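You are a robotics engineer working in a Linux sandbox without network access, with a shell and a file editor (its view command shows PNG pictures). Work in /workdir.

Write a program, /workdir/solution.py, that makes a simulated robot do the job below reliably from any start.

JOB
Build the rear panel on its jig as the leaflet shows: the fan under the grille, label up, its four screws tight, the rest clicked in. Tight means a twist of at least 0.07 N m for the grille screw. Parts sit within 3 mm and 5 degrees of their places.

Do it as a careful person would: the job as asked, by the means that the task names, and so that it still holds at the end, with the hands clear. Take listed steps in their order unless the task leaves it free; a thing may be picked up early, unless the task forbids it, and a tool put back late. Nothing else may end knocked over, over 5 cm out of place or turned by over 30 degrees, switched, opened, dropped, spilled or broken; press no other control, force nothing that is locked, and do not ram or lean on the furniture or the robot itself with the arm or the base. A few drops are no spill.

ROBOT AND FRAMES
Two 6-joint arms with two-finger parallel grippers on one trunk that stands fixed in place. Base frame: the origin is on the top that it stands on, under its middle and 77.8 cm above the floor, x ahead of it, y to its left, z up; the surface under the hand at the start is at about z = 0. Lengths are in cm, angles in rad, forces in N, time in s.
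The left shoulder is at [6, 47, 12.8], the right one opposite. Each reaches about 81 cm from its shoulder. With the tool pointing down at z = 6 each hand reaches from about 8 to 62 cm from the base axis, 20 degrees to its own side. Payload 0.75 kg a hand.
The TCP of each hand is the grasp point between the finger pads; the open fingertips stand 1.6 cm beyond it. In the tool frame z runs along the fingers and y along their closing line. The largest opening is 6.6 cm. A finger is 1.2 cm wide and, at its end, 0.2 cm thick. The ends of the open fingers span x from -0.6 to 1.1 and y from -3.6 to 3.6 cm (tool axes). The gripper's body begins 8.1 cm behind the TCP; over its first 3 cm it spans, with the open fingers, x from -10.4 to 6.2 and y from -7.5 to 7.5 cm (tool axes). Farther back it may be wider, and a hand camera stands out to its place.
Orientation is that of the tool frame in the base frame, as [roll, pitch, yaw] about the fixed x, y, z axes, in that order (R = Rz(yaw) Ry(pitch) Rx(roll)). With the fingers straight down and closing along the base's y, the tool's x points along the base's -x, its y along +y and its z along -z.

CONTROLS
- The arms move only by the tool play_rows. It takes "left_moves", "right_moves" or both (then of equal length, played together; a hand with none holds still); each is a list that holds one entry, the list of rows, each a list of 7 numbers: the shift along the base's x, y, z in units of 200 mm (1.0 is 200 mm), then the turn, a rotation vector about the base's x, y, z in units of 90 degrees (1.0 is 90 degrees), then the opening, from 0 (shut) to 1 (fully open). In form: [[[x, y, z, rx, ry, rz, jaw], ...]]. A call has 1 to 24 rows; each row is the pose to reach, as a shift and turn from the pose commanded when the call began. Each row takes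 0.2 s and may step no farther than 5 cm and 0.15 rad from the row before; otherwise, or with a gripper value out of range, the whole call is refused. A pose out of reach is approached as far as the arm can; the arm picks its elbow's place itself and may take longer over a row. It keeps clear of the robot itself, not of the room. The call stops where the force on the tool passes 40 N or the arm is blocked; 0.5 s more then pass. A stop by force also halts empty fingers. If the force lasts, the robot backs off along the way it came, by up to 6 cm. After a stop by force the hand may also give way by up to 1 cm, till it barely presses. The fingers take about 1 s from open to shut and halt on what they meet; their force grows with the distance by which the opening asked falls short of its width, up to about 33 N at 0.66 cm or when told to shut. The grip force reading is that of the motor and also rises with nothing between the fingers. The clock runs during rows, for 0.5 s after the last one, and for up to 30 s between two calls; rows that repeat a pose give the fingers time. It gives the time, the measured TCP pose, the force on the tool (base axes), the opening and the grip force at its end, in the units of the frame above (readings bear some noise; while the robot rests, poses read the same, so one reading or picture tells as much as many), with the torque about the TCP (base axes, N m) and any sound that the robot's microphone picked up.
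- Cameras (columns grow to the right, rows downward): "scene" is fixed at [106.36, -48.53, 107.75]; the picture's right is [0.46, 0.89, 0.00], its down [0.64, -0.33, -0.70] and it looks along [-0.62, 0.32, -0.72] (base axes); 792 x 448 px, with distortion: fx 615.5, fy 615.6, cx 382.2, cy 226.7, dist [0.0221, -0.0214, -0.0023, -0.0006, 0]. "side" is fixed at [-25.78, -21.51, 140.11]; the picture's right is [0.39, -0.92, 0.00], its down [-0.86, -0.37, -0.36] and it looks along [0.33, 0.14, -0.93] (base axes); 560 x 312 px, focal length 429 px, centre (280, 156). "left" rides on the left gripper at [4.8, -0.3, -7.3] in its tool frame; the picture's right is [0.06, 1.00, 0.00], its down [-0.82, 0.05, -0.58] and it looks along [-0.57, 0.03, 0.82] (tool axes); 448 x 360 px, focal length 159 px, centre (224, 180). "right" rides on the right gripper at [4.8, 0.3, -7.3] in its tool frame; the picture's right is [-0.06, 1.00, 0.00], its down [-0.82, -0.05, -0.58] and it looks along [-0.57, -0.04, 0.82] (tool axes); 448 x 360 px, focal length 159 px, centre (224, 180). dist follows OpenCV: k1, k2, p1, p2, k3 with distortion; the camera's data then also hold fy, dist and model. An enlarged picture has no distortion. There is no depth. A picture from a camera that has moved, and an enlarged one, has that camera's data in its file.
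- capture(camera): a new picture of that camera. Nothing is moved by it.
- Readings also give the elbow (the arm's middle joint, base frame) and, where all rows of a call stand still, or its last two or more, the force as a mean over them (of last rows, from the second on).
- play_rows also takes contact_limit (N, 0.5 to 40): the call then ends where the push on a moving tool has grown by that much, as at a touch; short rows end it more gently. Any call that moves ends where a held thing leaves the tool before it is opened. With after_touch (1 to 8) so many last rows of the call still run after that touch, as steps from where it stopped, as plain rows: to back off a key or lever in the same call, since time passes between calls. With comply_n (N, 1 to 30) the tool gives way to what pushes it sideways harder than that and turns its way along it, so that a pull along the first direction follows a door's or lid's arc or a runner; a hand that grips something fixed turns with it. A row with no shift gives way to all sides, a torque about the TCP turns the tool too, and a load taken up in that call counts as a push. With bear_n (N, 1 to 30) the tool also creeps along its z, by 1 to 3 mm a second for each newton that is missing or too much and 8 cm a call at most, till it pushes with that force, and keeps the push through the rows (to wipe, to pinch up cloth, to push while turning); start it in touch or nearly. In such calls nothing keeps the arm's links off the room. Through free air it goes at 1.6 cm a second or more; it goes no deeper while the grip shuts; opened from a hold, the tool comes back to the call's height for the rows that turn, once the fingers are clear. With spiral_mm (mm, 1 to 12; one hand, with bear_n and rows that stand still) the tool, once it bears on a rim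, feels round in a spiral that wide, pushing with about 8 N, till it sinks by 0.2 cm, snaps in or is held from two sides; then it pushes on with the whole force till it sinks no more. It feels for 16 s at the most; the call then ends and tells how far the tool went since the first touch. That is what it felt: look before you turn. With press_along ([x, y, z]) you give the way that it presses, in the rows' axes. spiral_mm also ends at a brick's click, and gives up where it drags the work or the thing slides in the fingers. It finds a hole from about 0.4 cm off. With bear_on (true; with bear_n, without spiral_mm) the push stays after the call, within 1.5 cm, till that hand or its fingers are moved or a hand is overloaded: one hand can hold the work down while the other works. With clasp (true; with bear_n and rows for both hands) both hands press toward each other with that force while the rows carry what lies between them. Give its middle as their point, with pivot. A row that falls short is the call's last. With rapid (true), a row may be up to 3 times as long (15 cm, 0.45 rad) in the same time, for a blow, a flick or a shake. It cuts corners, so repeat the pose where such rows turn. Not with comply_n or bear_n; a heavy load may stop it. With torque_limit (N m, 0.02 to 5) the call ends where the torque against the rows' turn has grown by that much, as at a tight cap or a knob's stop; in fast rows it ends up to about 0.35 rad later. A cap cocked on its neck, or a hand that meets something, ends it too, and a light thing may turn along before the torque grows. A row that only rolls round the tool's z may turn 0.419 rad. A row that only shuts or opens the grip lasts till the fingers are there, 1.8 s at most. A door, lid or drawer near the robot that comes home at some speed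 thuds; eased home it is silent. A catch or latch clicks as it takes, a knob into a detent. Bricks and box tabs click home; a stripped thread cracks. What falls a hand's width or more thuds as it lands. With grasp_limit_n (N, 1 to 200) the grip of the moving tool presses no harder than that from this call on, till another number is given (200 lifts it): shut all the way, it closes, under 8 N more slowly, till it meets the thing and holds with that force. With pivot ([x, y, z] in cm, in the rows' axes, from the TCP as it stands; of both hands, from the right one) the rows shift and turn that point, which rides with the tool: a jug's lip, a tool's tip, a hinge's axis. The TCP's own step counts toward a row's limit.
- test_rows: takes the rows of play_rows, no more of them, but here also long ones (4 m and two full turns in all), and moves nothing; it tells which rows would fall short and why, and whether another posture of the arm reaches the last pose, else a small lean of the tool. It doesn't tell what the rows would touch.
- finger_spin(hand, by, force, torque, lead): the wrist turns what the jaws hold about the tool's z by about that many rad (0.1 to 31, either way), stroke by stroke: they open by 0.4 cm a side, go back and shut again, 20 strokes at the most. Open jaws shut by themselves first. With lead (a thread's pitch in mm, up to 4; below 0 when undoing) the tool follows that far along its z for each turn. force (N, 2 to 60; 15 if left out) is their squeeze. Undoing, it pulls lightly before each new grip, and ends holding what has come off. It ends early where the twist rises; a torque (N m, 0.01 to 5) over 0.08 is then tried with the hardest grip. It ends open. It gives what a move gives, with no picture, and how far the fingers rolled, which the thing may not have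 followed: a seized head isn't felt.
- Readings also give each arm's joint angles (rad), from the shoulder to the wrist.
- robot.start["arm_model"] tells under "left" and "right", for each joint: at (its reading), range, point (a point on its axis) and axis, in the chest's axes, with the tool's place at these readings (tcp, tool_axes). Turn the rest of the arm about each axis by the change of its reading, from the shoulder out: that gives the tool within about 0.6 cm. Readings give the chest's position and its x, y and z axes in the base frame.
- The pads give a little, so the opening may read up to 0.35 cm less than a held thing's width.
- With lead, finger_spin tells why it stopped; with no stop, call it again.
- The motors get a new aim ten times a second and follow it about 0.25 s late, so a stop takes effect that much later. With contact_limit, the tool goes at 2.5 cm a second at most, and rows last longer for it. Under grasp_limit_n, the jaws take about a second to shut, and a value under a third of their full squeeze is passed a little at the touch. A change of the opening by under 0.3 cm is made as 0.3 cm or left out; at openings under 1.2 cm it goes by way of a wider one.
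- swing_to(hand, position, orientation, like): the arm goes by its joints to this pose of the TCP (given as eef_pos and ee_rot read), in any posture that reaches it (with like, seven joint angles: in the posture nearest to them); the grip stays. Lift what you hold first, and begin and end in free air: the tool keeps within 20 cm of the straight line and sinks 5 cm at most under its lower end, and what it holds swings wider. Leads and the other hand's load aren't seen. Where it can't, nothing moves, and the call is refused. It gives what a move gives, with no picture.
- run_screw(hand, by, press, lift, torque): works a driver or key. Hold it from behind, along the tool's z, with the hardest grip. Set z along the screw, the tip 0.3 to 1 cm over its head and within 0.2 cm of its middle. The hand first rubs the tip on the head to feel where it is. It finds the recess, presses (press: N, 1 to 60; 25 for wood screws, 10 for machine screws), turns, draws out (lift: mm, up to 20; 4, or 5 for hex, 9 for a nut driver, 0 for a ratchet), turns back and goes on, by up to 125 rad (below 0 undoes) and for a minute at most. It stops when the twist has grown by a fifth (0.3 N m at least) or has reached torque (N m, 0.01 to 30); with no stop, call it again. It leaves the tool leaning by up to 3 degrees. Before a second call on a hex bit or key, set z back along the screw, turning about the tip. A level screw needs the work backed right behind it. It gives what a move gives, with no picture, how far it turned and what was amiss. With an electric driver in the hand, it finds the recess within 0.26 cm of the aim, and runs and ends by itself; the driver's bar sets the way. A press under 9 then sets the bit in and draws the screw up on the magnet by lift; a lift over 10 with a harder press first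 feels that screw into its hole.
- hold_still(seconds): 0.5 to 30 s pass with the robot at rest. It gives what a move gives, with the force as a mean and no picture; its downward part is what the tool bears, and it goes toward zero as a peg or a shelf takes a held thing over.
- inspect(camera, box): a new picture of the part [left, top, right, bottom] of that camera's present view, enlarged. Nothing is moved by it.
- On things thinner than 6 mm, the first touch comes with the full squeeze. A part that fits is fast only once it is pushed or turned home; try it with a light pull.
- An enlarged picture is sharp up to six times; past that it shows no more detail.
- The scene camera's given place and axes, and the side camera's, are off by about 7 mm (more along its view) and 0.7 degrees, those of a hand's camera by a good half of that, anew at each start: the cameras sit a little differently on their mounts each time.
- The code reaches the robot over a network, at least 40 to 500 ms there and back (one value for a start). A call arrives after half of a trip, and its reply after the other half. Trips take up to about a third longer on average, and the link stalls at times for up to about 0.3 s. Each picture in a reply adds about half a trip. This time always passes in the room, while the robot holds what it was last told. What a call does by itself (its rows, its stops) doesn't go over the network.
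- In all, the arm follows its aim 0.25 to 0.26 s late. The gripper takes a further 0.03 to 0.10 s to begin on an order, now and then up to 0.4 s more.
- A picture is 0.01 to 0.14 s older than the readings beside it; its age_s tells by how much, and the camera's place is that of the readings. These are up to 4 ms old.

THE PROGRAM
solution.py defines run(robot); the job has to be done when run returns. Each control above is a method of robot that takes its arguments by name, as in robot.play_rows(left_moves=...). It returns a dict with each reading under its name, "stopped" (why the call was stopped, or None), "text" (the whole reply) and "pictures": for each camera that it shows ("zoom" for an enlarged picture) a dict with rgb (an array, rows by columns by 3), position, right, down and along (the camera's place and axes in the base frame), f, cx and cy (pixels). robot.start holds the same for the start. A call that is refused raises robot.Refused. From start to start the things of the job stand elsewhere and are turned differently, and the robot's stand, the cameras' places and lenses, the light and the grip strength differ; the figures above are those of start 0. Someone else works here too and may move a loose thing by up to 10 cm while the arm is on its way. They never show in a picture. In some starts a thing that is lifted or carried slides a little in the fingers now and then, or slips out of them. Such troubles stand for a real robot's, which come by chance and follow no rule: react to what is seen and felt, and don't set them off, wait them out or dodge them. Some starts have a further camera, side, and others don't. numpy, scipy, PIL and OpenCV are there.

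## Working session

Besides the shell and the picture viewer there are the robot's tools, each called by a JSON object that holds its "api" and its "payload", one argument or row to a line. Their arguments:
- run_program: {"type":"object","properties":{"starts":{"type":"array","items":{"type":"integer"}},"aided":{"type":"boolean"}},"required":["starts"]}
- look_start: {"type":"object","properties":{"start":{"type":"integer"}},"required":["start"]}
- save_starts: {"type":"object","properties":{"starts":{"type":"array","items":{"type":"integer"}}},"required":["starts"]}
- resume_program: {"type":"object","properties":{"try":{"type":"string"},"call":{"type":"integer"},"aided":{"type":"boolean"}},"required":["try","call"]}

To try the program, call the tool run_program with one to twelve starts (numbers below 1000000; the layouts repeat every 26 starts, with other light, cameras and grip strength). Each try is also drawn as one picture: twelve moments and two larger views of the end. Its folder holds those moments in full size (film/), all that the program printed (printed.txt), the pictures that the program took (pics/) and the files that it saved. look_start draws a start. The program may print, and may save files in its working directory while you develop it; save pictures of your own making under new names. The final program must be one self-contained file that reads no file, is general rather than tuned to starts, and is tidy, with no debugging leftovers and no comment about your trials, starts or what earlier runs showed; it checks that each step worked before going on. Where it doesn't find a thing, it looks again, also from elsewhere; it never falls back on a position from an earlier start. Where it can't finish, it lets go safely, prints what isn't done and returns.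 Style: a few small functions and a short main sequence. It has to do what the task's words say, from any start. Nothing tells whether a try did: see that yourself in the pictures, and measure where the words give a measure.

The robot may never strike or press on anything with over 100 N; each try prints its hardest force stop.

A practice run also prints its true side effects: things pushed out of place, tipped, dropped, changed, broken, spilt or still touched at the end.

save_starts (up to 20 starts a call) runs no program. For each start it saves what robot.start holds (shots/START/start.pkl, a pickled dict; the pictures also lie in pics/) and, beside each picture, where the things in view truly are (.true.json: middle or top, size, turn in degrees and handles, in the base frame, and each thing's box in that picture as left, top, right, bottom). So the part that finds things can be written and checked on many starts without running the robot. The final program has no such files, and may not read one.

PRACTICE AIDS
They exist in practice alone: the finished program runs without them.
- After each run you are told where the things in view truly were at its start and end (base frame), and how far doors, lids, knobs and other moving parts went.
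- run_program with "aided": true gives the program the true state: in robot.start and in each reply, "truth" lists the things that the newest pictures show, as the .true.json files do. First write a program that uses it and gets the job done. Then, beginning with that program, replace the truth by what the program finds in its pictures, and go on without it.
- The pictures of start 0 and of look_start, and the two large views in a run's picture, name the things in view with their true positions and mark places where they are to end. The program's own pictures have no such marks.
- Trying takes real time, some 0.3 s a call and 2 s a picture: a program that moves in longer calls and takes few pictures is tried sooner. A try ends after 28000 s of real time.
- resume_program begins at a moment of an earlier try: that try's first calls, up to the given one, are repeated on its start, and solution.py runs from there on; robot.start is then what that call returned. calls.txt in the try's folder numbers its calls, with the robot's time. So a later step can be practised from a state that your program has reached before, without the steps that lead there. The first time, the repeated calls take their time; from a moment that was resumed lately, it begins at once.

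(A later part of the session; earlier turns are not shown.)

```bash
cd /workdir; cat src/j_handle.py
```

```text
# ---------------------------------------------------------------- picking up and setting down

IN_HAND = np.array([0.15, 0.08, 0.1, 0.04, 0.1, 0.04])         # how far a part may shift as it is pinched
CLOSE_BY = np.array([0.1, 0.1, 0.03, 0.005, 0.005, 0.005])      # how far the calibration may be off


def watch(arm, part, margin=1.5):
    """An enlarged view of the part, with what may stand in front of it."""
    view = arm.look(part.middle(), 2 * part.shape.radius + margin)
    view.blockers += [(thing.shape, thing.T) for thing in arm.things if thing is not part
                      and thing.shape.distance(apply(inv(thing.T), part.middle())) < part.shape.radius + 5]
    view.blockers += [(COVER, panel.T) for panel in at_home(arm.things, PANELS)]
    return view


def trusted(fit, part, share):
    """Whether a fit finds that share of the edges. The panel's flanges fit anywhere along it, so its holes must too."""
    return fit.share > share and (part.kind is not PANELS or fit.crosswise > min(share + 0.2, 0.62))


def locate(arm, part):
    """Measures afresh where a loose part lies, unless it is hidden from here."""
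    view = watch(arm, part, 3)
    if part.kind is not PANELS and view.sees(apply(part.T, part.shape.points)).mean() < 0.5:
        return
    fit = seek(view, part.shape, part.T, ON_JIG if ground(arm.things, part.middle()) else ON_BENCH)
    if not trusted(fit, part, 0.3 if part.kind is SCREWS else 0.55) or fit.crosswise < 0.6 * fit.share:
        raise Lost(part)
    part.T = fit.T


def in_fingers(arm, view, spread):
    """The load's fit in the view, also tried nearer and farther."""
    part, axes = arm.load, arm.tool() @ pose(TIP - 0.5 * Z)
    T = seek(view, part.shape, part.T, spread, axes).T
    line = apply(T, part.shape.middle) - view.T[:3, 3]
    return max((Fit(view, part.shape, part.T, spread, (3, 2, 2), axes, pose(share * line) @ T)
                for share in np.linspace(-0.04, 0.04, 7)), key=lambda fit: fit.snug - fit.strain / 3)


def gauge(arm):
    """Measures how the load sits in the fingers."""
    part, view = arm.load, watch(arm, arm.load)
    fit = in_fingers(arm, view, IN_HAND)
    if not trusted(fit, part, 0.45):
        wider = in_fingers(arm, view, 3 * IN_HAND)
        if trusted(wider, part, 0.45) and wider.share + wider.crosswise > fit.share + fit.crosswise + 0.2:
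            fit = wider
    if not trusted(fit, part, 0.3):
        raise Trouble('the %s sits askew in the fingers' % part.kind.name)
    part.T, arm.held = fit.T, inv(arm.tool()) @ fit.T


def back_off(arm):
    arm.slide(arm.tool() @ pose(-HOVER * Z), learn=False)


def reach_for(part, arm, grip):
    """Brings the hand to this pose in the part's frame, as the part is seen from just short of it."""
    arm.travel(part.T @ grip @ pose(-HOVER * Z))
    locate(arm, part)
    hold = part.T @ grip
    over = bottom(hold, fingers(arm.jaw, 0, 1).points) - bottom(part.T, part.shape.points)
    arm.settle(hold @ pose(-1.5 * Z), 0.1)
    arm.slide(raised(hold, 0.35 - min(over, 0.35)), 0.2, learn=False)
    if over > 0.35:
        arm.settle(hold, 0.08)
    else:
        arm.alight(raised(hold, -over), TIP, 0.08, 0.05)


def push(part, arm, stance, way):
    """Pushes a part along with the shut fingers."""
    arm.jaw = 0
    reach_for(part, arm, stance)
    arm.slide(pose(way + 0.05 * Z) @ arm.tool(), 0.15, learn=False)
    back_off(arm)
    raise Lost(part, 'has been pushed into the open')


def pick(part, arm, grip, width):
    arm.jaw = gape(width)
    reach_for(part, arm, grip)
    arm.grip(0)
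    if arm.opening < max(width - 1.2, SHUT):
        arm.grip(gape(width))
        back_off(arm)
        raise Lost(part)
    arm.load, arm.held, arm.pinch = part, inv(arm.tool()) @ part.T, max(width, arm.opening)
    arm.source = part.T
    arm.slide(raised(arm.tool(), HOVER))


def hold_at(arm, T, tolerance):
    arm.settle(T @ inv(arm.held), tolerance, arm.held[:3, 3])


def let_go(arm):
    arm.load = None
    arm.grip(gape(arm.pinch))
    back_off(arm)


def check_vacant(arm, T):
    """Looks whether something has been put where the load is to go, and marks such a spot; two of them at most."""
    view, shape = arm.look(), arm.load.shape
    spot = pose(apply(T, shape.middle) * (1, 1, 0))
    bench = view.silhouette([ring(2 * shape.radius + 2, 0.4)], spot) & open_pixels(view, arm.things, 11)
    if (bench & view.foreign()).sum() > 100 and sum(thing.shape is STRAY for thing in arm.things) < 2:
        arm.things.append(Thing(STRAY, spot, []))
        raise Trouble('something lies where the %s is to be put down' % arm.load.kind.name)


def set_down(arm, T):
    part = arm.load
    arm.travel(raised(T, HOVER) @ inv(arm.held))
    check_vacant(arm, T)
    hold_at(arm, raised(T, 0.5), 0.15)
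    arm.slide(T @ inv(arm.held), 0.2, learn=False)
    let_go(arm)
    if not any(np.allclose(T[2, 2:], rest[2, 2:]) for rest in part.kind.rests):
        raise Lost(part)                             # it topples, so it is looked for afresh
    locate(arm, part)


def handiest(arm, places):
    """Of these poses and their twins, the one in which the load is best put down as it is held."""
    costs, twins = hold_costs(arm, arm.load, places, inv(arm.held)[None], np.array([arm.pinch]), -0.15)
    if not np.isfinite(costs).any():
        raise Trouble('the %s cannot be put down as it is held' % arm.load.kind.name)
    best = (costs[:, 0] + 0.03 * norm(places[:, :3, 3] - arm.load.T[:3, 3], axis=1)).argmin()
    return places[best] @ arm.load.kind.twins[twins[best, 0]]


def put_aside(arm):
    """Puts the load down on the bench: on one of its rests, or just as it hangs, or else back where it lay."""
    part, place = arm.load, None
    for rests in (part.kind.rests + part.kind.drops, [raised(landed(part.shape, part.T), 0.3)]):
        with suppress(Trouble):
            place = handiest(arm, stages(part, arm.things, rests))
            break
    set_down(arm, arm.source if place is None else place)


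def dislodge(arms, doubt, part):
    """Gets a hemmed-in part into the open, by a skewed grip or by a push; after a failure the other way."""
    hold = makeshift(arms, part)
    if (doubt % 2 or not hold) and (shove := best_push(arms, part)):
        push(part, *shove)
    if not hold:
        raise Lost(part, 'cannot be reached')
    pick(part, *hold)
    put_aside(hold[0])


def move(arms, doubt, part, seat, direct):
    """Moves the part to a spot from which its seat is easier to get to; with direct, into the seat if it can."""
    planned = plan(arms, part, seat, direct, doubt)
    if not planned:
        return dislodge(arms, doubt, part)
    arm, grip, part.T, target, final = planned
    pick(part, arm, part.kind.grips[grip], part.kind.widths[grip])
    gauge(arm)
    return fit_in(arm, seat) if final else set_down(arm, target)


# ---------------------------------------------------------------- fitting

def sighted(arm, seat):
    """The load's seat as the camera sees it from here, going by the panel or the jig, and most by its own rim."""
    base = [thing for thing in arm.things if thing.shape is JIG or thing.shape is PANEL and thing.home][-1]
    kind, T = arm.load.kind, base.T
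    view = arm.look(seat[:3, 3], 2 * kind.shape.radius + 6)
    view.blockers += [(thing.shape, thing.T) for thing in arm.things if isinstance(thing, Part) and thing is not base
                      and (thing is arm.load or thing.home and thing.kind is not FANS)]
    for spread, reach, most in ((CLOSE_BY, np.inf, 0.2), (CLOSE_BY * (1, 1, 0.3, 0.2, 0.2, 1), kind.shape.radius, 1)):
        view.scope = raised(seat, kind.entry)[:3, 3], reach
        fit = seek(view, base.shape, T, spread, pose(seat[:3, 3]))
        if fit.share > 0.4 and norm((fit.T @ inv(T) @ seat - seat)[:2, 3]) < most:
            T = fit.T
    return T @ inv(base.T) @ seat


def height(arm, seat):
    """How far the load's foot is above the seat."""
    return (arm.tool() @ arm.held)[2, 3] - seat[2, 3]


def lay_in(arm, seat):
    hold_at(arm, raised(seat, arm.load.kind.entry + 0.4), 0.08)
    arm.slide(raised(seat, -0.1) @ inv(arm.held), 0.15, learn=False)
    return height(arm, seat) < 0.35


def press_home(arm, point, depth):
    """Presses that point of the tool harder and harder toward a place so far below, till something snaps."""
    q = arm.joints(raised(arm.tool(), -depth))
    for force in range(15, 60, 5):
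        if arm.latched or arm.thrust > 30 or not arm.press(q, point, force):
            break
    arm.relax()
    return arm.latched


def thumb(arm, seat):
    """Lets go of a part that slides in the fingers, and presses on its top with their ends."""
    part, tool = arm.load, seat @ inv(arm.held)
    T = pose(seat[:3, 3] - apply(tool, TIP)) @ tool
    T = raised(T, seat[2, 3] + part.shape.points[:, 2].max() - bottom(T, finger_section(0, 0)))
    let_go(arm)
    arm.grip(arm.pinch - 0.7)
    arm.alight(T, TIP, 0.08, 0.1)
    if not press_home(arm, TIP, 0):
        raise Trouble('the %s does not click' % part.kind.name)
    return True


def click_in(arm, seat):
    """Feels a part into its hole and presses it home."""
    hold_at(arm, raised(seat, arm.load.kind.entry + 0.25), 0.05)
    arm.latched = False
    arm.play([inverse(arm.aim, arm.sign)] * 3, bear_n=10, spiral_mm=4, press_along=[0, 0, -1])
    if arm.latched or height(arm, seat) < 0.65 and press_home(arm, arm.held[:3, 3], height(arm, seat)):
        return True
    return arm.pinch > 2 and height(arm, seat) < 0.25 and thumb(arm, seat)


def stand_in(arm, seat):
    """Lowers a screw into its hole, trying places close round it. It stays low, as the thread may have caught."""
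    ahead = spin(Z, heading(seat[:3, 3] - arm.camera(arm.q, arm.errors)[:3, 3]))
    for aside in ((-0.06, 0, 0), (-0.09, 0.06, 0), (-0.09, -0.06, 0), (0, 0, 0), (-0.16, 0, 0)):
        if (seat @ inv(arm.held))[2, 2] > -0.59:
            raise Trouble('the screw has tipped in the fingers')
        mouth = pose(apply(ahead, aside)) @ raised(seat, SCREWS.entry)
        arm.alight(mouth @ inv(arm.held), arm.held[:3, 3], 0.04, SCREWS.entry)
        for _ in range(2):
            if height(arm, seat) > 0.12:
                aim = inverse(arm.aim, arm.sign)
                arm.play(np.linspace(aim, arm.dipped(aim, 0.4), 4))
        gauge(arm)
        if height(arm, seat) < 0.25 and arm.load.T[2, 2] > 0.98:
            return True
        arm.follow([arm.dipped(arm.q, height(arm, seat) - 0.9)], learn=False)
    return False


def in_seat(arm, part, seat):
    """The pose of a part as it is seen in this seat; None if it is not seen there."""
    part.T = seat
    fit = seek(watch(arm, part), part.shape, seat, (0.06, 0.06, 0.2, 0.03, 0.03, 0.02))
    return fit.T if trusted(fit, part, 0.5) else None


def check_seat(arm, part, seat):
    """Looks whether a part that was let go sits in its seat, if need be from other sides too."""
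    for turn in (0, 35, -70):
        if turn:
            arm.slide(raised(arm.tool(), 1) @ spin(Z, turn), 1)
        seen = in_seat(arm, part, seat)
        if seen is not None and norm(apply(seen, part.shape.points) - apply(seat, part.shape.points), axis=1).max() < 0.35:
            return
    if seen is None:
        raise Lost(part)
    part.T = seen
    raise Trouble('the %s does not sit right' % part.kind.name)


def fit_in(arm, seat):
    """Puts the load into its seat and lets go."""
    part, kind = arm.load, arm.load.kind
    enter = {FANS: lay_in, PANELS: lay_in, SCREWS: stand_in}.get(kind, click_in)
    seat = handiest(arm, seat[None])
    arm.travel(raised(seat, kind.entry + 2) @ inv(arm.held))
    for _ in range(2 if kind is SCREWS else 4):
        gauge(arm)
        hold_at(arm, raised(seat, kind.entry + 0.8), 0.15)
        gauge(arm)
        aim = seat if kind is PANELS else sighted(arm, seat)
        if enter(arm, aim):
            let_go(arm)
            check_seat(arm, part, aim)
            if enter is click_in and not arm.latched:
                raise Trouble('the %s has sprung out again' % kind.name)
            part.T, part.home = seat, True
            return
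        arm.slide(raised(arm.tool(), kind.entry + 0.8 - height(arm, seat)), learn=False)
    raise Trouble('the %s does not go in' % kind.name)
```

```bash
cd /workdir; cat src/k_job.py src/i_plan.py
```

```text
# ---------------------------------------------------------------- tightening

SWEEP, SLACK = 2.65, 1.7                             # of a stroke either way; the opening between strokes
TWIST, MOST_TWIST = 0.10, 0.35                       # N m read at a tight screw, the wrist's friction included; to stop at
THREAD, PITCH = 6 * 2 * np.pi, 0.07                  # the turn that takes a standing screw to its seat


def roll(arm, angle, rows, **options):
    """Turns the last joint alone to that angle; higher is clockwise from above."""
    aims = np.tile(inverse(arm.aim, arm.sign), (2, 1))
    aims[1, 5] = arm.sign * angle
    arm.play(np.linspace(*aims, 1 + rows)[1:], **options)


def over_screw(arm, seat):
    """The upright hand round a screw, its finger ends on the sheet and its last joint wound back."""
    T = pose(seat[:3, 3] + (SCREWS.entry - 0.05) * Z) @ DOWN @ pose(-TIP[2] * Z)
    return T @ pose(turn=(-SWEEP - arm.sign * arm.joints(T)[5]) * Z)


def stroke(arm, screw, hold, angle, force):
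    """Pinches the screw, the fingers pressing on the sheet with that force, and turns it. Gives the twist it met."""
    roll(arm, -SWEEP, 1 + int((arm.sign * arm.q[5] + SWEEP) / 0.39))
    arm.alight(hold, TIP * Z, 0.08, 0)
    arm.jaw = 0
    arm.press(arm.q, TIP, force)
    gripped = arm.opening > 0.7
    if gripped:
        roll(arm, angle - SWEEP, 10 + int(2 * angle), torque_limit=MOST_TWIST)
        screw.turned += arm.sign * arm.q[5] + SWEEP
    twist = arm.twist
    if force > 10:
        arm.relax()
    arm.grip(SLACK)
    if not gripped:
        back_off(arm)
        raise Trouble('the fingers miss the screw')
    return twist


def ease(arm, T):
    """How easily the arm takes this pose: within its reach, and with its elbow well bent."""
    q = arm.joints(T)
    return arm.gaps(q[None], SLACK, 0, arm.things)[0] - 0.3 * abs(q[2] - 1.7)


def tighten(arms, doubt, screw, seat):
    """Runs a screw down with the fingers, then tightens it in the middle of their pads, where they hold best."""
    arm = max(arms, key=lambda arm: ease(arm, over_screw(arm, seat)))
    arm.jaw, twists = SLACK, []
    arm.travel(raised(over_screw(arm, seat), 2))
    seen = in_seat(arm, screw, raised(seat, -PITCH * min(screw.turned, THREAD) / 2 / np.pi))
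    if seen is None and doubt > 1:
        raise Lost(screw)
    hold = over_screw(arm, seat if seen is None else pose((*seen[:2, 3], seat[2, 3])))
    arm.settle(raised(hold, 0.8), point=TIP * Z)
    while screw.turned < THREAD - 1:
        stroke(arm, screw, hold @ pose(-0.1 * X), min(2 * SWEEP, THREAD - screw.turned), 3)
    while len(twists) < 4 or np.mean(twists[-3:]) < TWIST and len(twists) < 8:
        stroke(arm, screw, hold @ pose(-TIP[0] * X), 1.3, 15)
        twists.append(stroke(arm, screw, hold @ pose(-TIP[0] * X), 1.1, 3))
    back_off(arm)
    seen = in_seat(arm, screw, raised(seat, -PITCH * THREAD / 2 / np.pi))
    stopped = np.mean(twists[-3:]) >= TWIST or screw.turned > THREAD + 30
    screw.tight = stopped and (seen is None or seen[2, 3] < screw.T[2, 3] + 0.2)


# ---------------------------------------------------------------- the job

PATIENCE = 30                                        # tries at one step


def loose(things, kind):
    return [part for part in parts(things, kind) if not part.home]


def fetch(arms, doubt, kind, seat):
    """Looks again for the parts that have not been found so far."""
    search(arms, arms[0].things, seat)


def install(arms, doubt, kind, seat):
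    """Moves a part of this kind toward the seat, and into it if it can."""
    choice = sorted(loose(arms[0].things, kind), key=lambda part: norm(part.middle() - seat[:3, 3]))
    move(arms, doubt, choice[doubt // 2 % len(choice)], seat, True)


def pending(things, mounted):
    """The steps that are not done, in the leaflet's order: each a name, a function and its arguments."""
    for part in [part for kind in KINDS for part in loose(things, kind)]:
        if ground(things, part.middle()) == 1 and part.kind is not PANELS:
            yield 'clear the jig', move, part, mounted @ part.kind.seats[0], False
    for kind in KINDS:
        seated = {number: part for number, seat in enumerate(kind.seats) for part in parts(things, kind)
                  if part.home and norm((part.T - mounted @ seat)[:3, 3]) < 1}
        for number, seat in enumerate(kind.seats):
            if number not in seated:
                yield 'fit %s %d' % (kind.name, number + 1), install if loose(things, kind) else fetch, kind, mounted @ seat
        for number, seat in enumerate(kind.seats if kind is SCREWS else []):
            if number not in seated or not seated[number].tight:
                yield 'tighten screw %d' % (number + 1), tighten, seated.get(number), mounted @ seat


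def free_hands(arms):
    """Lifts a hand that is left close to something, and puts down what it holds."""
    for arm in arms:
        if arm.gaps(arm.q[None], arm.opening, 0)[0] < 0.5:
            arm.slide(raised(arm.tool(), HOVER), learn=False)
        if arm.load:
            put_aside(arm)


def build(arms, things, mounted):
    """Takes the first open step till none is left. After a mishap it frees the hands and finds what was lost."""
    tries, doubts, lost = Counter(), Counter(), []
    while pending_step := next(pending(things, mounted), None):
        name, step, *arguments = pending_step
        tries[name] += PATIENCE // 3 if step is fetch and not lost else 1
        if tries[name] > PATIENCE:
            return
        try:
            laden = any(arm.load for arm in arms)
            free_hands(arms)
            if lost:
                search(arms, things, lost[-1].T, [lost.pop().kind])
            elif not laden:
                step(arms, doubts[name], *arguments)
        except (Trouble, arms[0].robot.Refused) as trouble:
            print('%s: %s' % (name, trouble))
            doubts[name] += 1
            if isinstance(trouble, Lost):
                things.remove(trouble.part)
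                lost.append(trouble.part)


def withdraw(arms):
    """Puts down what is still held and parks both arms, as far as that can be done."""
    for step in (free_hands, lambda arms: park(arms[0]), lambda arms: park(arms[1])):
        try:
            step(arms)
        except (Trouble, arms[0].robot.Refused) as trouble:
            print('While withdrawing:', trouble)


def run(robot):
    unknown = unknown_things()
    things = robot_things() + unknown
    arms = [Arm(robot, side, things) for side in ('left', 'right')]
    try:
        wake(arms)
        jig = calibrate(arms, things)
        survey(arms, things, jig, unknown)
        mounted = raised(jig.T, PANEL_LEVEL)
        build(arms, things, mounted)
        undone = [name for name, *_ in pending(things, mounted)]
    except (Trouble, robot.Refused) as trouble:
        undone = ['the panel, as %s' % trouble]
    withdraw(arms)
    print('Not done: ' + ', '.join(undone) if undone else 'The rear panel is built.')


# ---------------------------------------------------------------- planning the moves

HOVER, PUSH, MOVE_COST = 3.0, 4.0, 6


def bottom(T, points):
    """The height of the lowest of these points in each pose."""
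    return (T[..., 2, :3] @ points.T).min(-1) + T[..., 2, 3]


def gape(width):
    return min(width + 1.1, OPEN)


def hold_costs(arm, part, places, grips, widths=None, need=0, itself=False):
    """For each place and grip: how awkward that hold is, and which twin of the place suits it best.

    Only where the grips' widths are given does the hand need so much room from other things, or the part itself too.
    """
    holds = part.kind.twins[:, None] @ grips
    up = np.einsum('pi,tgij->ptgj', places[:, 2, :3], holds[..., :3, :3])
    live = np.nonzero((up[..., 2] < -0.45) & (abs(up[..., 1]) < (0.3 if len(part.kind.rests) > 1 else 0.75)))
    tools = places[live[0]] @ holds[live[1:]]
    q = arm.joints(tools)
    over = bottom(tools, finger_section(0, 0)) - bottom(places, part.shape.points)[live[0]]
    cost = 1.7 * np.arccos(np.minimum(-tools[:, 2, 2], 1)) + 0.1 * abs(q[:, 5]) + 5 * np.maximum(0.1 - over, 0)
    cost += 4 * np.maximum(abs(q[:, 2] - 1.7) - 0.7, 0) + 4 * np.maximum(0.8 - q[:, 4], 0)
    cost[(over < -0.21) | ~((q > JOINT_LOW + (0, 0, 0.05, 0, 0.2, 0)) & (q < JOINT_HIGH - 0.05)).all(1)] = np.inf
    tools[:, 2, 3] += np.maximum(0.4 - over, 0.25)
    for width in [] if widths is None else set(widths):
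        for poses in (tools, raised(tools, HOVER), tools @ pose(-HOVER * Z)):
            check = np.flatnonzero(np.isfinite(cost) & (widths[live[2]] == width))
            room = arm.gaps(arm.joints(poses[check]), gape(width), 0.4, [] if itself else [part])
            cost[check] += np.where(room < need, np.inf, 15 * np.maximum(0.4 - room, 0))
    costs = np.full(up.shape[:3], np.inf)
    costs[live] = cost
    return costs.min(1), costs.argmin(1)


def room_at(points, things, part):
    """How far each of these points is from all things but the part."""
    return np.min([thing.shape.distance(apply(inv(thing.T), points)) for thing in things if thing is not part], 0)


def stages(part, things, rests):
    """Poses to set the part down in, at a dozen spots spread over the bench that have room for it."""
    spots = np.array([(x, y, 0.0) for x in range(10, 47, 2) for y in range(-30, 31, 2)])
    room = room_at(spots + 0.4 * Z, things, part) - part.shape.radius
    merit, chosen = np.where(room > 2, 4 * np.minimum(room, 5) - abs(spots[:, 1]), -np.inf), []
    while len(chosen) < 12 and np.isfinite(merit.max()):
        chosen.append(spots[merit.argmax()])
        merit[norm(spots - chosen[-1], axis=1) < 7.5] = -np.inf
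    return np.array([pose(spot) @ spin(Z, yaw) @ rest for spot in chosen for yaw in range(0, 360, 30) for rest in rests]).reshape(-1, 4, 4)


def cheapest(costs, direct):
    """The places and holds by which a part gets from place 0 to place 1, given each hold's cost at each place."""
    value = np.where(np.arange(len(costs)) == 1, 0, np.inf)
    for _ in range(4):
        onward = (costs + value[:, None]).min(0)
        value[2:] = MOVE_COST + (costs[2:] + onward).min(1)
    way, holds = [0], []
    while way[-1] != 1:
        totals = costs[way[-1]] + costs + value[:, None]
        totals[1] += 0 if direct or len(way) > 1 else np.inf
        if not np.isfinite(totals.min()):
            return None, None
        place, hold = np.unravel_index(totals.argmin(), totals.shape)
        way, holds = way + [place], holds + [hold]
    return way, holds


def plan(arms, part, goal, direct, doubt):
    """The next move toward the goal: straight there, or to a spot from which that is easier.

    Gives the arm, its grip, the part's pose at both ends and whether that is the goal, or None if there is
    no way. With doubt, after a failure, it may choose otherwise than before.
    """
    kind = part.kind
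    places = np.array([part.T, goal, *stages(part, arms[0].things, kind.rests + kind.drops)])
    costs, twins = np.concatenate([hold_costs(arm, part, places, kind.grips) for arm in arms], 2)
    extra = CHANCE.uniform(0, 2 * doubt, costs.shape)
    extra[1] += np.tile(kind.fitting, 2)
    extra[2:] += (places[2:, 2, 2:3] < -0.1) * 3
    checked = set()
    while True:
        way, holds = cheapest(costs + extra, direct)
        if not way:
            return None
        if checked >= set(way):
            arm, grip = divmod(holds[0], len(kind.grips))
            ends = [places[place] @ kind.twins[int(twins[place, holds[0]])] for place in way[:2]]
            return arms[arm], grip, *ends, way[1] == 1
        for place in set(way) - checked:
            costs[place], twins[place] = np.concatenate([hold_costs(
                arm, part, places[[place]], kind.grips, kind.widths, 0.04 if place == 1 else 0.22) for arm in arms], 2)[:, 0]
        checked |= set(way)


def makeshift(arms, part):
    """For a hemmed-in part: the arm, grip and width of a skewed hold for which there is room, or None."""
    kind = part.kind
    usual = CHANCE.integers(len(kind.grips), size=100000 // len(kind.twins))
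    skews, skewed = CHANCE.uniform(-1, 1, (len(usual), 4)), np.tile(np.eye(4), (len(usual), 1, 1))
    skewed[:, :3, :3], skewed[:, 0, 3] = Rotation.from_rotvec(skews[:, :3] * (0.15, 0.1, 0.8)).as_matrix(), 0.25 * skews[:, 3]
    grips, widths = kind.grips[usual] @ pose(TIP) @ skewed @ pose(-TIP), kind.widths[usual] + CHANCE.choice((-0.3, 0, 0.5), len(usual))
    costs, twins = np.stack([hold_costs(arm, part, part.T[None], grips, widths, 0, True) for arm in arms], 1)[:, :, 0]
    if not np.isfinite(costs).any():
        return None
    arm, best = divmod((costs + norm(skews, axis=1)).argmin(), len(grips))
    part.T = part.T @ kind.twins[int(twins[arm, best])]
    return arms[arm], grips[best], widths[best]


def best_push(arms, part):
    """For a hemmed-in part: the arm, the hand's pose in its frame and the way of the push that frees it best, or None."""
    level, pushes = bottom(part.T, part.shape.points), [(np.inf, None)]
    outline = apply(part.T, part.kind.skin) * (1, 1, 0) + (level + 0.4) * Z
    choices = np.array(list(product((-0.25, 0, 0.25), np.arange(0.6, part.shape.radius + 1.3, 0.3), (-20, 0, 20), range(-45, 46, 15), (0, 180))))
    stances = np.array([pose((aside, -behind, 0)) @ spin(X, tilt) @ spin(Y, lean) @ spin(Z, flip) @ DOWN @ pose(-TIP)
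                        for aside, behind, tilt, lean, flip in choices])
    stances[:, 2, 3] += level + 0.4 - bottom(stances, finger_section(0, 0))
    for arm, bearing in product(arms, range(0, 360, 15)):
        frame = pose(part.middle() * (1, 1, 0)) @ spin(Z, bearing)
        tools, way = frame @ stances, PUSH * frame[:3, 1]
        free = [room_at(outline + share * way, arm.things, part).min() for share in (0, 0.3, 0.6, 1)]
        if min(free) > min(free[0], 0.3) - 0.05:
            room = np.array([arm.gaps(arm.joints(poses), 0, 0.4, skip) for poses, skip in (
                (tools, []), (tools @ pose(-HOVER * Z), []), (pose(way / 2) @ tools, [part]), (pose(way) @ tools, [part]))])
            costs = abs(choices) @ (2, 1, 0.04, 0.02, 0) + np.where(room < 0.05, np.inf, 15 * np.maximum(0.4 - room, 0)).sum(0)
            pushes.append((costs.min() - 1.5 * min(free[-1], 4), (arm, inv(part.T) @ raised(tools[costs.argmin()], -0.3), way)))
    return min(pushes, key=lambda push: push[0])[1]
```

```bash
cd /workdir; cat src/h_find.py src/f_room.py src/g_kinds.py
```

```text
# ---------------------------------------------------------------- finding the parts

ON_BENCH = (0.2, 0.2, 0.08, 0.01, 0.01, 0.07)        # how far a guess at a lying part may be off
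ON_JIG = (0.2, 0.2, 0.2, 0.05, 0.05, 0.07)           # and at one that has fallen onto the jig
CELL = 0.25
SURVEY = [(x, y) for y in (52, 32, 12, -8, -28, -44) for x in (4, 22, 40, 56)[::1 if y in (52, 12, -28) else -1]
          if np.hypot(x - 6, abs(y) - 47) > 12 and (x < 50 or y > 20)]


def cells(*ranges):
    return np.stack(np.meshgrid(*(np.arange(low, high, CELL) for low, high in ranges), 0, indexing='ij'), -1)[:, :, 0]


BENCH = cells((-8, 74), (-58, 68))


def from_jig(things, points):
    """Where these points are along and across the jig."""
    return apply(inv(next(thing.T for thing in things if thing.shape is JIG)), points)[..., :2]


def ground(things, points):
    """The height of what a part at these points lies on: the bench or the jig's plate."""
    return 1.0 * (abs(from_jig(things, points)) < (18.1, 6.3)).all(-1)


def on_bench(things, points):
    return (abs(from_jig(things, points) - (0, 8.2)) < (58.5, 39.3)).all(-1)


def open_pixels(view, things, margin):
    """Where neither the fingers nor known things are in the picture."""
    covers = [(shape.solids, T) for shape, T in view.blockers[:1]] + [(thing.cover, thing.T) for thing in things]
    return 1 - cv2.dilate(np.max([view.silhouette(*cover) for cover in covers], 0), np.ones((margin, margin)))


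def chart(views, things):
    """For each cell of the bench: how surely something unknown lies there, and whether it was seen."""
    points = BENCH + (0.4 + ground(things, BENCH))[..., None] * Z
    found, seen = np.zeros((2,) + BENCH.shape[:2])
    for view in views:
        u, v = np.moveaxis(view.project(points).astype(np.float32), -1, 0)
        free, far = open_pixels(view, things, 5), norm(points - view.T[:3, 3], axis=2)
        weight = on_bench(things, BENCH) * (far < 2 * view.T[2, 3]) / far ** 4
        found += weight * cv2.remap(free & view.foreign(), u, v, cv2.INTER_NEAREST)
        seen += weight * cv2.remap(free, u, v, cv2.INTER_NEAREST)
    return found / (seen + 1e-8), seen > 0


def footprint(views, things, length, width, turn=16, zone=True):
    """The pose of the rectangle, lying roughly along y, whose outline shows best in that zone of the bench."""
    found, seen = chart(views, things)
    filled, matches = (np.where(found > 0.85, 1, -1) * seen).astype(np.float32), []
    for yaw in range(-90 - turn, turn - 89, 2):
        outside = (abs(apply(spin(Z, -yaw), cells(*[(-24, 24.1)] * 2))[..., :2]) - (length / 2, width / 2)).max(-1)
        outline = -np.sign(outside) * (abs(outside) < 0.8)
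        match = zone * cv2.filter2D(filled, -1, outline / abs(outline).sum(), borderType=cv2.BORDER_CONSTANT)
        matches.append((match.max(), pose(BENCH.reshape(-1, 3)[match.argmax()]) @ spin(Z, yaw)))
    match, T = max(matches, key=lambda pair: pair[0])
    return T if match > 0.25 else None


def blobs(views, things):
    """The middle and size of each unknown thing on the bench, the plainest first."""
    found = cv2.GaussianBlur(chart(views, things)[0], (0, 0), 1)
    count, labels = cv2.connectedComponents((found > 0.3).astype(np.uint8))
    seen = [(BENCH[labels == i], found[labels == i].max()) for i in range(1, count)]
    seen.sort(key=lambda blob: (-np.digitize(blob[1], (0.45, 0.62)), heading(blob[0].mean(0)) * -1))
    sizes = [norm(np.ptp(points, axis=0)) for points, _ in seen]
    return [(points.mean(0), size) for (points, _), size in zip(seen, sizes) if 0.3 < size < 22][:30]


def patches(view, free):
    """The filled outlines of the unknown things that lie wholly in the picture."""
    mask = cv2.morphologyEx(free & view.foreign(), cv2.MORPH_CLOSE, np.ones((5, 5)))
    mask = cv2.morphologyEx(mask, cv2.MORPH_OPEN, np.ones((3, 3)))
    for outline in cv2.findContours(mask, cv2.RETR_EXTERNAL, cv2.CHAIN_APPROX_SIMPLE)[0]:
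        if cv2.contourArea(outline) > 900 and outline.min() > 0 and (outline < np.array(mask.shape[::-1]) - 1).all():
            yield cv2.drawContours(np.zeros_like(mask), [outline], -1, 1, -1) & free


def centre(mask):
    moments = cv2.moments(mask, True)
    return np.array([moments['m10'], moments['m01']]) / max(moments['m00'], 1)


def outline_of(view, kind, T):
    """A part's silhouette. The rim of a lying screw mirrors the bench, so that is left out."""
    slim = 0.82 if kind is SCREWS and T[2, 2] > -0.9 else 1
    return view.silhouette([solid * (slim, slim, 1) for solid in kind.shape.solids], T)


def overlap(view, patch, free, kind, T):
    """How well the part's silhouette covers the patch, once it is shifted on its level onto it."""
    height = apply(T, kind.shape.middle)[2]
    for _ in range(3):
        drawn = outline_of(view, kind, T) & free
        shift = np.diff(view.on_level([centre(drawn), centre(patch)], height), axis=0)[0]
        T = pose(shift * drawn.any()) @ T
    return cv2.countNonZero(drawn & patch) / max(cv2.countNonZero(drawn | patch), 1), T


def refine(view, patch, free, kind, T):
    """A better pose, and how sure it is: for a screw by its outline, for the others by their edges too."""
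    if kind is SCREWS:
        tries = [overlap(view, patch, free, kind, nudge(T, np.r_[[0] * 5, turn])) for turn in np.linspace(-0.1, 0.1, 7)]
        return *max(tries, key=lambda pair: pair[0]), kind
    fit = seek(view, kind.shape, T, ON_BENCH)
    return (overlap(view, patch, free, kind, fit.T)[0] + fit.share) / 2, fit.T, kind


def identify(view, patch, free, kinds, things):
    """How sure, at what pose and of which kind the part is that explains a patch best."""
    height = ground(things, view.on_level(centre(patch), 1.4))
    spot, guesses, tried = pose((*view.on_level(centre(patch), height + 0.8)[:2], height)), [], []
    for kind in kinds:
        for rest in kind.rests:
            drawn = outline_of(view, kind, spot @ rest)
            if max(0.4 * patch.sum(), 0.6 * drawn.sum()) < (drawn & free).sum() < 2.5 * patch.sum():
                guesses += [(*overlap(view, patch, free, kind, spot @ spin(Z, yaw) @ rest), kind) for yaw in range(0, 360, 10)]
    guesses.sort(key=lambda guess: -guess[0])
    for cover, T, kind in guesses:
        alike = [norm(between(T @ twin, other)[3:]) < 0.6 for k, other in tried if k is kind for twin in kind.twins]
        if cover > max(guesses[0][0] - 0.15, 0.5) and len(tried) < 10 and not any(alike):
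            tried.append((kind, T))
    return max([(0, None, None)] + [refine(view, patch, free, kind, T) for kind, T in tried], key=lambda result: result[0])


def facing(view, kind, T):
    """Of the turns that leave a part's outline as it is, the one that its print shows."""
    if kind.print is None:
        return T
    points, tone, step = kind.print
    return max((T @ spin(Z, turn) for turn in range(0, 360, step)),
               key=lambda turned: tone * view.colours(view.project(apply(turned, points))[None]).mean())


def look_at(arms, point, distance, slant, size=None):
    """A view of a point from about that slant, by the arm that is handier; None if neither gets there."""
    ways = np.array(list(product(range(0, 360, 30), (0, 15, 30, 45))))
    poses = [sight(point, *way, distance) for way in ways]
    costs = abs(ways[:, 1] - slant) / 10 + CHANCE.uniform(0, slant / 15, len(ways))
    for arm in sorted(arms, key=lambda arm: arm.sign * point[1] + 8 * arm.parked):
        view = view_from(arm, poses, None if size is None else point, size, costs)
        if view:
            return view
    return None


def tour(arms, spots, distance, slant):
    return list(filter(None, (look_at(arms, np.r_[spot[:2], 0], distance, slant) for spot in spots)))


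def missing(things, kinds=KINDS):
    return [kind for kind in kinds if len(parts(things, kind)) < len(kind.seats)]


def find_panel(arms, things, guess, slant):
    view = guess is not None and look_at(arms, guess[:3, 3], 28, slant)
    if view:
        view.blockers += [(thing.shape, thing.T) for thing in things if thing.cover]
        fits = [seek(view, PANEL, guess @ spin(Z, flip), (0.5, 0.5, 0.05, 0.005, 0.005, 0.03)) for flip in (0, 180)]
        best = max(fits, key=lambda fit: fit.share)
        if best.share > 0.55 and best.crosswise > 0.75:
            things.append(Part(PANELS, best.T))


def examine(arms, things, point, size, slant):
    """Takes a close look at a spot, and notes the parts that it knows there."""
    view = look_at(arms, point + (0.5 + ground(things, point)) * Z, max(size + 8, 18), slant, size + 3.5)
    free = view and open_pixels(view, things, 9)
    for patch in patches(view, free) if view else []:
        sure, T, kind = identify(view, patch, free, [kind for kind in KINDS if kind is not PANELS], things)
        if sure > (0.65 if kind is SCREWS else 0.73) and kind in missing(things) and on_bench(things, T[:3, 3]):
            if not (at_home(things, PANELS) and ground(things, T[:3, 3])):
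                things.append(Part(kind, facing(view, kind, T)))


def find_parts(arms, things, views, slant, kinds=KINDS):
    if missing(things, [PANELS]):
        find_panel(arms, things, footprint(views, things, 33, 10, 44), slant)
    for point, size in blobs(views, things):
        known = any(thing.shape.distance(apply(inv(thing.T), point + 0.5 * Z)) < 0.3 for thing in things if isinstance(thing, Part))
        if missing(things, kinds) and not known:
            examine(arms, things, point, size, slant)


def fallen(kind, last, covered):
    """A guess at how a part lies that has fallen from its last pose: on other things, on the mounted panel or in its hole."""
    T, scatter, level = pose(turn=CHANCE.normal(0, 0.18, 3)) @ last, 1.5, PANEL_LEVEL + SHEET
    if not covered:
        level = CHANCE.uniform(0, 3.5)
    elif CHANCE.random() < 0.4:
        scatter, level = 0.3, level - CHANCE.uniform(0, kind.entry)
    elif len(kind.rests) > 1:
        T = spin(Z, CHANCE.uniform(0, 360)) @ kind.rests[CHANCE.integers(len(kind.rests))]
    else:
        T = spin(Z, CHANCE.normal(heading(last[:3, 0]), 12))
    return pose((*CHANCE.normal(apply(last, kind.shape.middle)[:2], scatter), level)) @ landed(kind.shape, T)


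def may_lie(things, kind, T):
    """Whether a part can have this pose: clear of its like, and sunk in nowhere but at its seats in the mounted panel."""
    points, seats = apply(T, kind.shape.points), [panel.T @ seat for panel in at_home(things, PANELS) for seat in kind.seats]
    sunk = (points[:, 2] < ground(things, points) * (PANEL_LEVEL + SHEET if seats else 1) - 0.25).any()
    at_seat = any(norm((T - seat)[:2, 3]) < 0.5 for seat in seats)
    return (at_seat or not sunk) and all(norm((T - part.T)[:2, 3]) > 0.8 for part in parts(things, kind))


def rummage(arms, things, kind, last):
    """Looks by its edges for a part that has fallen onto other things. Two views have to agree."""
    middle = apply(last, kind.shape.middle)
    covers = [(COVER, panel.T) for panel in at_home(things, PANELS) if ground(things, middle)]
    point = np.r_[middle[:2], PANEL_LEVEL]
    views = [look_at(arms, point, kind.shape.radius + 15, slant, 2 * kind.shape.radius + 9) for slant in (0, 40)]
    if not all(views):
        return
    views[0].blockers = views[1].blockers = covers
    spread, results = (0.4, 0.4, 0.1 if covers else 0.4, 0.08, 0.08, 0.1), [(0, None)]
    fits = [seek(views[0], kind.shape, fallen(kind, last, covers), spread) for _ in range(400)]
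    for fit in sorted((fit for fit in fits if may_lie(things, kind, fit.T)), key=lambda fit: -fit.share)[:60]:
        first = seek(views[0], kind.shape, fit.T, spread)
        if may_lie(things, kind, first.T):
            second = seek(views[1], kind.shape, first.T, ON_JIG)
            results.append((min(first.share, first.crosswise + 0.1, second.share), first.T))
    sure, T = max(results, key=lambda result: result[0])
    if sure > 0.66:
        things.append(Part(kind, facing(views[0], kind, T)))


def search(arms, things, last, kinds=KINDS):
    """Looks for missing parts: near the pose where one was last, then farther round it, then from elsewhere."""
    near = last[:3, 3]
    things[:] = [thing for thing in things if thing.shape is not STRAY]
    for reach, distance, slant in ((0, 28, 0), (24, 24, 15), (100, 30, 0), (100, 22, 30)):
        if len(kinds) == 1 and missing(things, kinds) and (reach or ground(things, near) and kinds[0] in (FANS, PANELS)):
            rummage(arms, things, kinds[0], last)
        if missing(things, kinds):
            spots = [near] + [spot for spot in SURVEY if norm(spot - near[:2]) < reach]
            find_parts(arms, things, tour(arms, spots, distance, slant), slant, kinds)


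def survey(arms, things, jig, unknown):
    """Finds the leaflet, the drivers' stand, the screw rest and all the parts."""
    views = tour(arms, SURVEY, 32, 0)
    charted, past_jig = [*things, Thing(JIG, jig.T)], from_jig(things, BENCH)[..., 0] > 20
    for shape, size, zone, stand_by in ((LEAFLET, (42.5, 19), True, unknown[0]), (PANEL, (33, 10), True, None),
                                        (DRIVER_STAND, (20, 8), past_jig, unknown[1]), (SCREW_REST, (11, 3), past_jig, None)):
        T = footprint(views, charted, *size, zone=zone)
        if T is not None:
            charted.append(Thing(shape, T))
            things[:] = [thing for thing in things if thing is not stand_by] + charted[-1:] * (shape is not PANEL)
    find_parts(arms, things, views, 0)
    search(arms, things, jig.T)
    things.remove(unknown[2])


# ---------------------------------------------------------------- the workstation

def robot_things():
    """The post between the arms, and their feet with the room that the robot keeps round them."""
    post = Shape([lathe((11, 0), (11, 6.5), (7, 8)), lathe((7, 0), (7, 11)), lathe((4.6, 0), (4.6, 130))])
    foot = [lathe((22.8, 0), (22.8, 1.5)), lathe((13, 0), (13, 8)), lathe((9, 0), (9, 20)), box(16, 10, 0, 7, -11)]
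    room = Shape([lathe((24, 0), (24, 7.6)), lathe((16, 0), (16, 20)), foot[3]])
    return [Thing(post, pose()), *(Thing(room, pose((6, y, 0)), foot) for y in (-47, 47))]


def unknown_things():
    """Where things may stand, till the cameras have seen them."""
    return [Thing(Shape([solid]), pose(), []) for solid in
            (box(40, 90, 0, 28, 66, -5), box(14, 36, 0, 24, 35, -30), box(90, 140, 0, 4, 30, 0))]


def surroundings(jig):
    """The raised belt behind the bench and whatever lies on the next bench, placed from the jig."""
    return [Thing(Shape([solid]), jig.T, []) for solid in (box(240, 40, 0, 60, 0, 69.5), box(60, 120, 0, 12, 95))]


def wake(arms):
    """Both arms rise, draw back and park."""
    for arm, other in zip(arms, arms[::-1]):
        arm.other, fold = other, max(0.9 - arm.q[2], 0)
        arm.follow([arm.q + (0, -0.35 - 0.6 * fold, fold, 0, 0, 0)], learn=False)
    for arm in arms:
        park(arm)


# ---------------------------------------------------------------- the parts and how they are held

ROUND, TUMBLING, ACROSS = range(0, 360, 20), range(-180, 180, 6), spin(Z, 90)


def pinch(height, width, turn=pose(), y=0, depth=0.5):
    """Where the fingers may close on a part: a frame whose y is their closing line, the width, and how deep."""
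    return pose((0, y, height)) @ turn, width, depth


def landed(shape, T):
    """That pose, shifted so that the shape touches the bench with its middle over the origin."""
    return pose(-apply(T, shape.middle) * (1, 1, 0) - apply(T, shape.points)[:, 2].min() * Z) @ T


class Kind:
    """A sort of part.

    seats are its places in the frame of the mounted panel; so far above them is its entry. It looks
    the same when turned by its twins. It lies on the bench in one of its rests, and may also be let go
    in its drops. grips are tool poses in its frame: at each pinch, at each of the leans.
    It is fitted by the first pinches, at leans within a range. A print (points, 1 for light or
    -1 for dark, step) shows how it is turned.
    """

    def __init__(self, name, shape, seats, entry, pinches, twins=(0, 180), rests=(pose(),), drops=(),
                 leans=range(-60, 61, 10), fitting=(2, -20, 20), print_=None):
        self.name, self.shape, self.seats, self.entry, self.print = name, shape, seats, entry, print_
        self.twins = np.array([spin(Z, angle) for angle in twins])
        self.rests, self.drops = [landed(shape, T) for T in rests], [landed(shape, T) for T in drops]
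        low, high = shape.points.min(0), shape.points.max(0)
        grid = np.array(list(product(*(np.linspace(a, b, 2 + int((b - a) / 2.5)) for a, b in zip(low, high)))))
        self.skin = grid if len(grid) > 8 else shape.points[ConvexHull(shape.points).vertices]
        count, least, most = fitting
        self.grips, self.widths, self.fitting = map(np.array, zip(*(
            (frame @ spin(Z, flip) @ spin(Y, lean) @ DOWN @ pose(depth * Z - TIP), width,
             0.12 * abs(lean - (least + most) / 2) if i < count and least <= lean <= most else np.inf)
            for (i, (frame, width, depth)), flip, lean in product(enumerate(pinches), (0, 180), leans))))


def dots(spots, length, width, z):
    return np.array([(x + a * length, y + b * width, z) for x, y in spots for a in (-0.5, 0, 0.5) for b in (-0.5, 0, 0.5)])


FANS = Kind('fan', FAN, [pose((FAN_X, 0, -2.5))], 1.2, [pinch(1.9, 6), pinch(1.9, 6, ACROSS)], (0,), fitting=(2, -30, 30),
            print_=(dots([(-0.73, 0.39), (0.73, 0.39)], 0.06, 0.18, 2.52), -1, 90))
PANELS = Kind('panel', PANEL, [pose()], 0.9, [pinch(0.95, 0.15, y=y) for y in (-4.925, 4.925)], (0,))
SCREWS = Kind('screw', SCREW, [pose((x, y, -0.35)) for x, y in SCREW_HOLES], 0.55,
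              [pinch(1.13, 0.85, depth=0.28), pinch(0.3, 0.4, depth=0.45), pinch(0.72, 1.4, spin(Y, -75) @ ACROSS, depth=0.2)],
              ROUND, [spin(Y, 75), spin(Y, 180)], [spin(Y, 110)], TUMBLING, (1, -42, -24))
ROCKERS = Kind('rocker', ROCKER, [pose((-14, 2.1, SHEET - 1.3))], 1.3,
               [pinch(*way, depth=0.3) for way in ((1.95, 1.1), (1.45, 2.19, ACROSS), (1.45, 1.55), (1, 2, spin(X, 90)))],
               (0,), [pose(), spin(X, 82), spin(X, -82)], (), TUMBLING, (1, -12, 12))
INLETS = Kind('inlet', INLET, [pose((-14, -2, SHEET - 1.8))], 1.8, [pinch(2.4, 2.4), pinch(2.4, 3.1, ACROSS)], (0,),
              print_=(dots([(-0.7, -0.2), (0, 0.2), (0.7, -0.2)], 0.15, 0.2, 2.3), 1, 180))
PORT_BLANKS = Kind('port blank', PORT_BLANK, [pose((2.2, -2.1, SHEET - 0.58))], 0.58,
                   [pinch(1.5, 0.56), pinch(1.5, 4.4, ACROSS)], fitting=(1, -20, 20))
GROMMETS = Kind('grommet', GROMMET, [pose((x, 2.4, SHEET - 0.7)) for x in (0, 4.4)], 0.7, [pinch(1.3, 2.3)], ROUND)
SLOT_BLANKS = Kind('slot blank', SLOT_BLANK, [pose((x, 0, SHEET - 0.58)) @ spin(Z, 90) for x in SLOT_XS], 0.58,
                   [pinch(1.5, 0.47), pinch(1.5, 3.6, ACROSS)], fitting=(1, -20, 20))
KINDS = FANS, PANELS, SCREWS, ROCKERS, INLETS, PORT_BLANKS, GROMMETS, SLOT_BLANKS        # in the leaflet's order


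class Part(Thing):
    def __init__(self, kind, T):
        super().__init__(kind.shape, T)
        self.kind, self.home, self.tight, self.turned = kind, False, False, 0

    def middle(self):
        return apply(self.T, self.shape.middle)


def at_home(things, kind):
    return [part for part in parts(things, kind) if part.home]


def parts(things, kind):
    return [thing for thing in things if isinstance(thing, Part) and thing.kind is kind]
```

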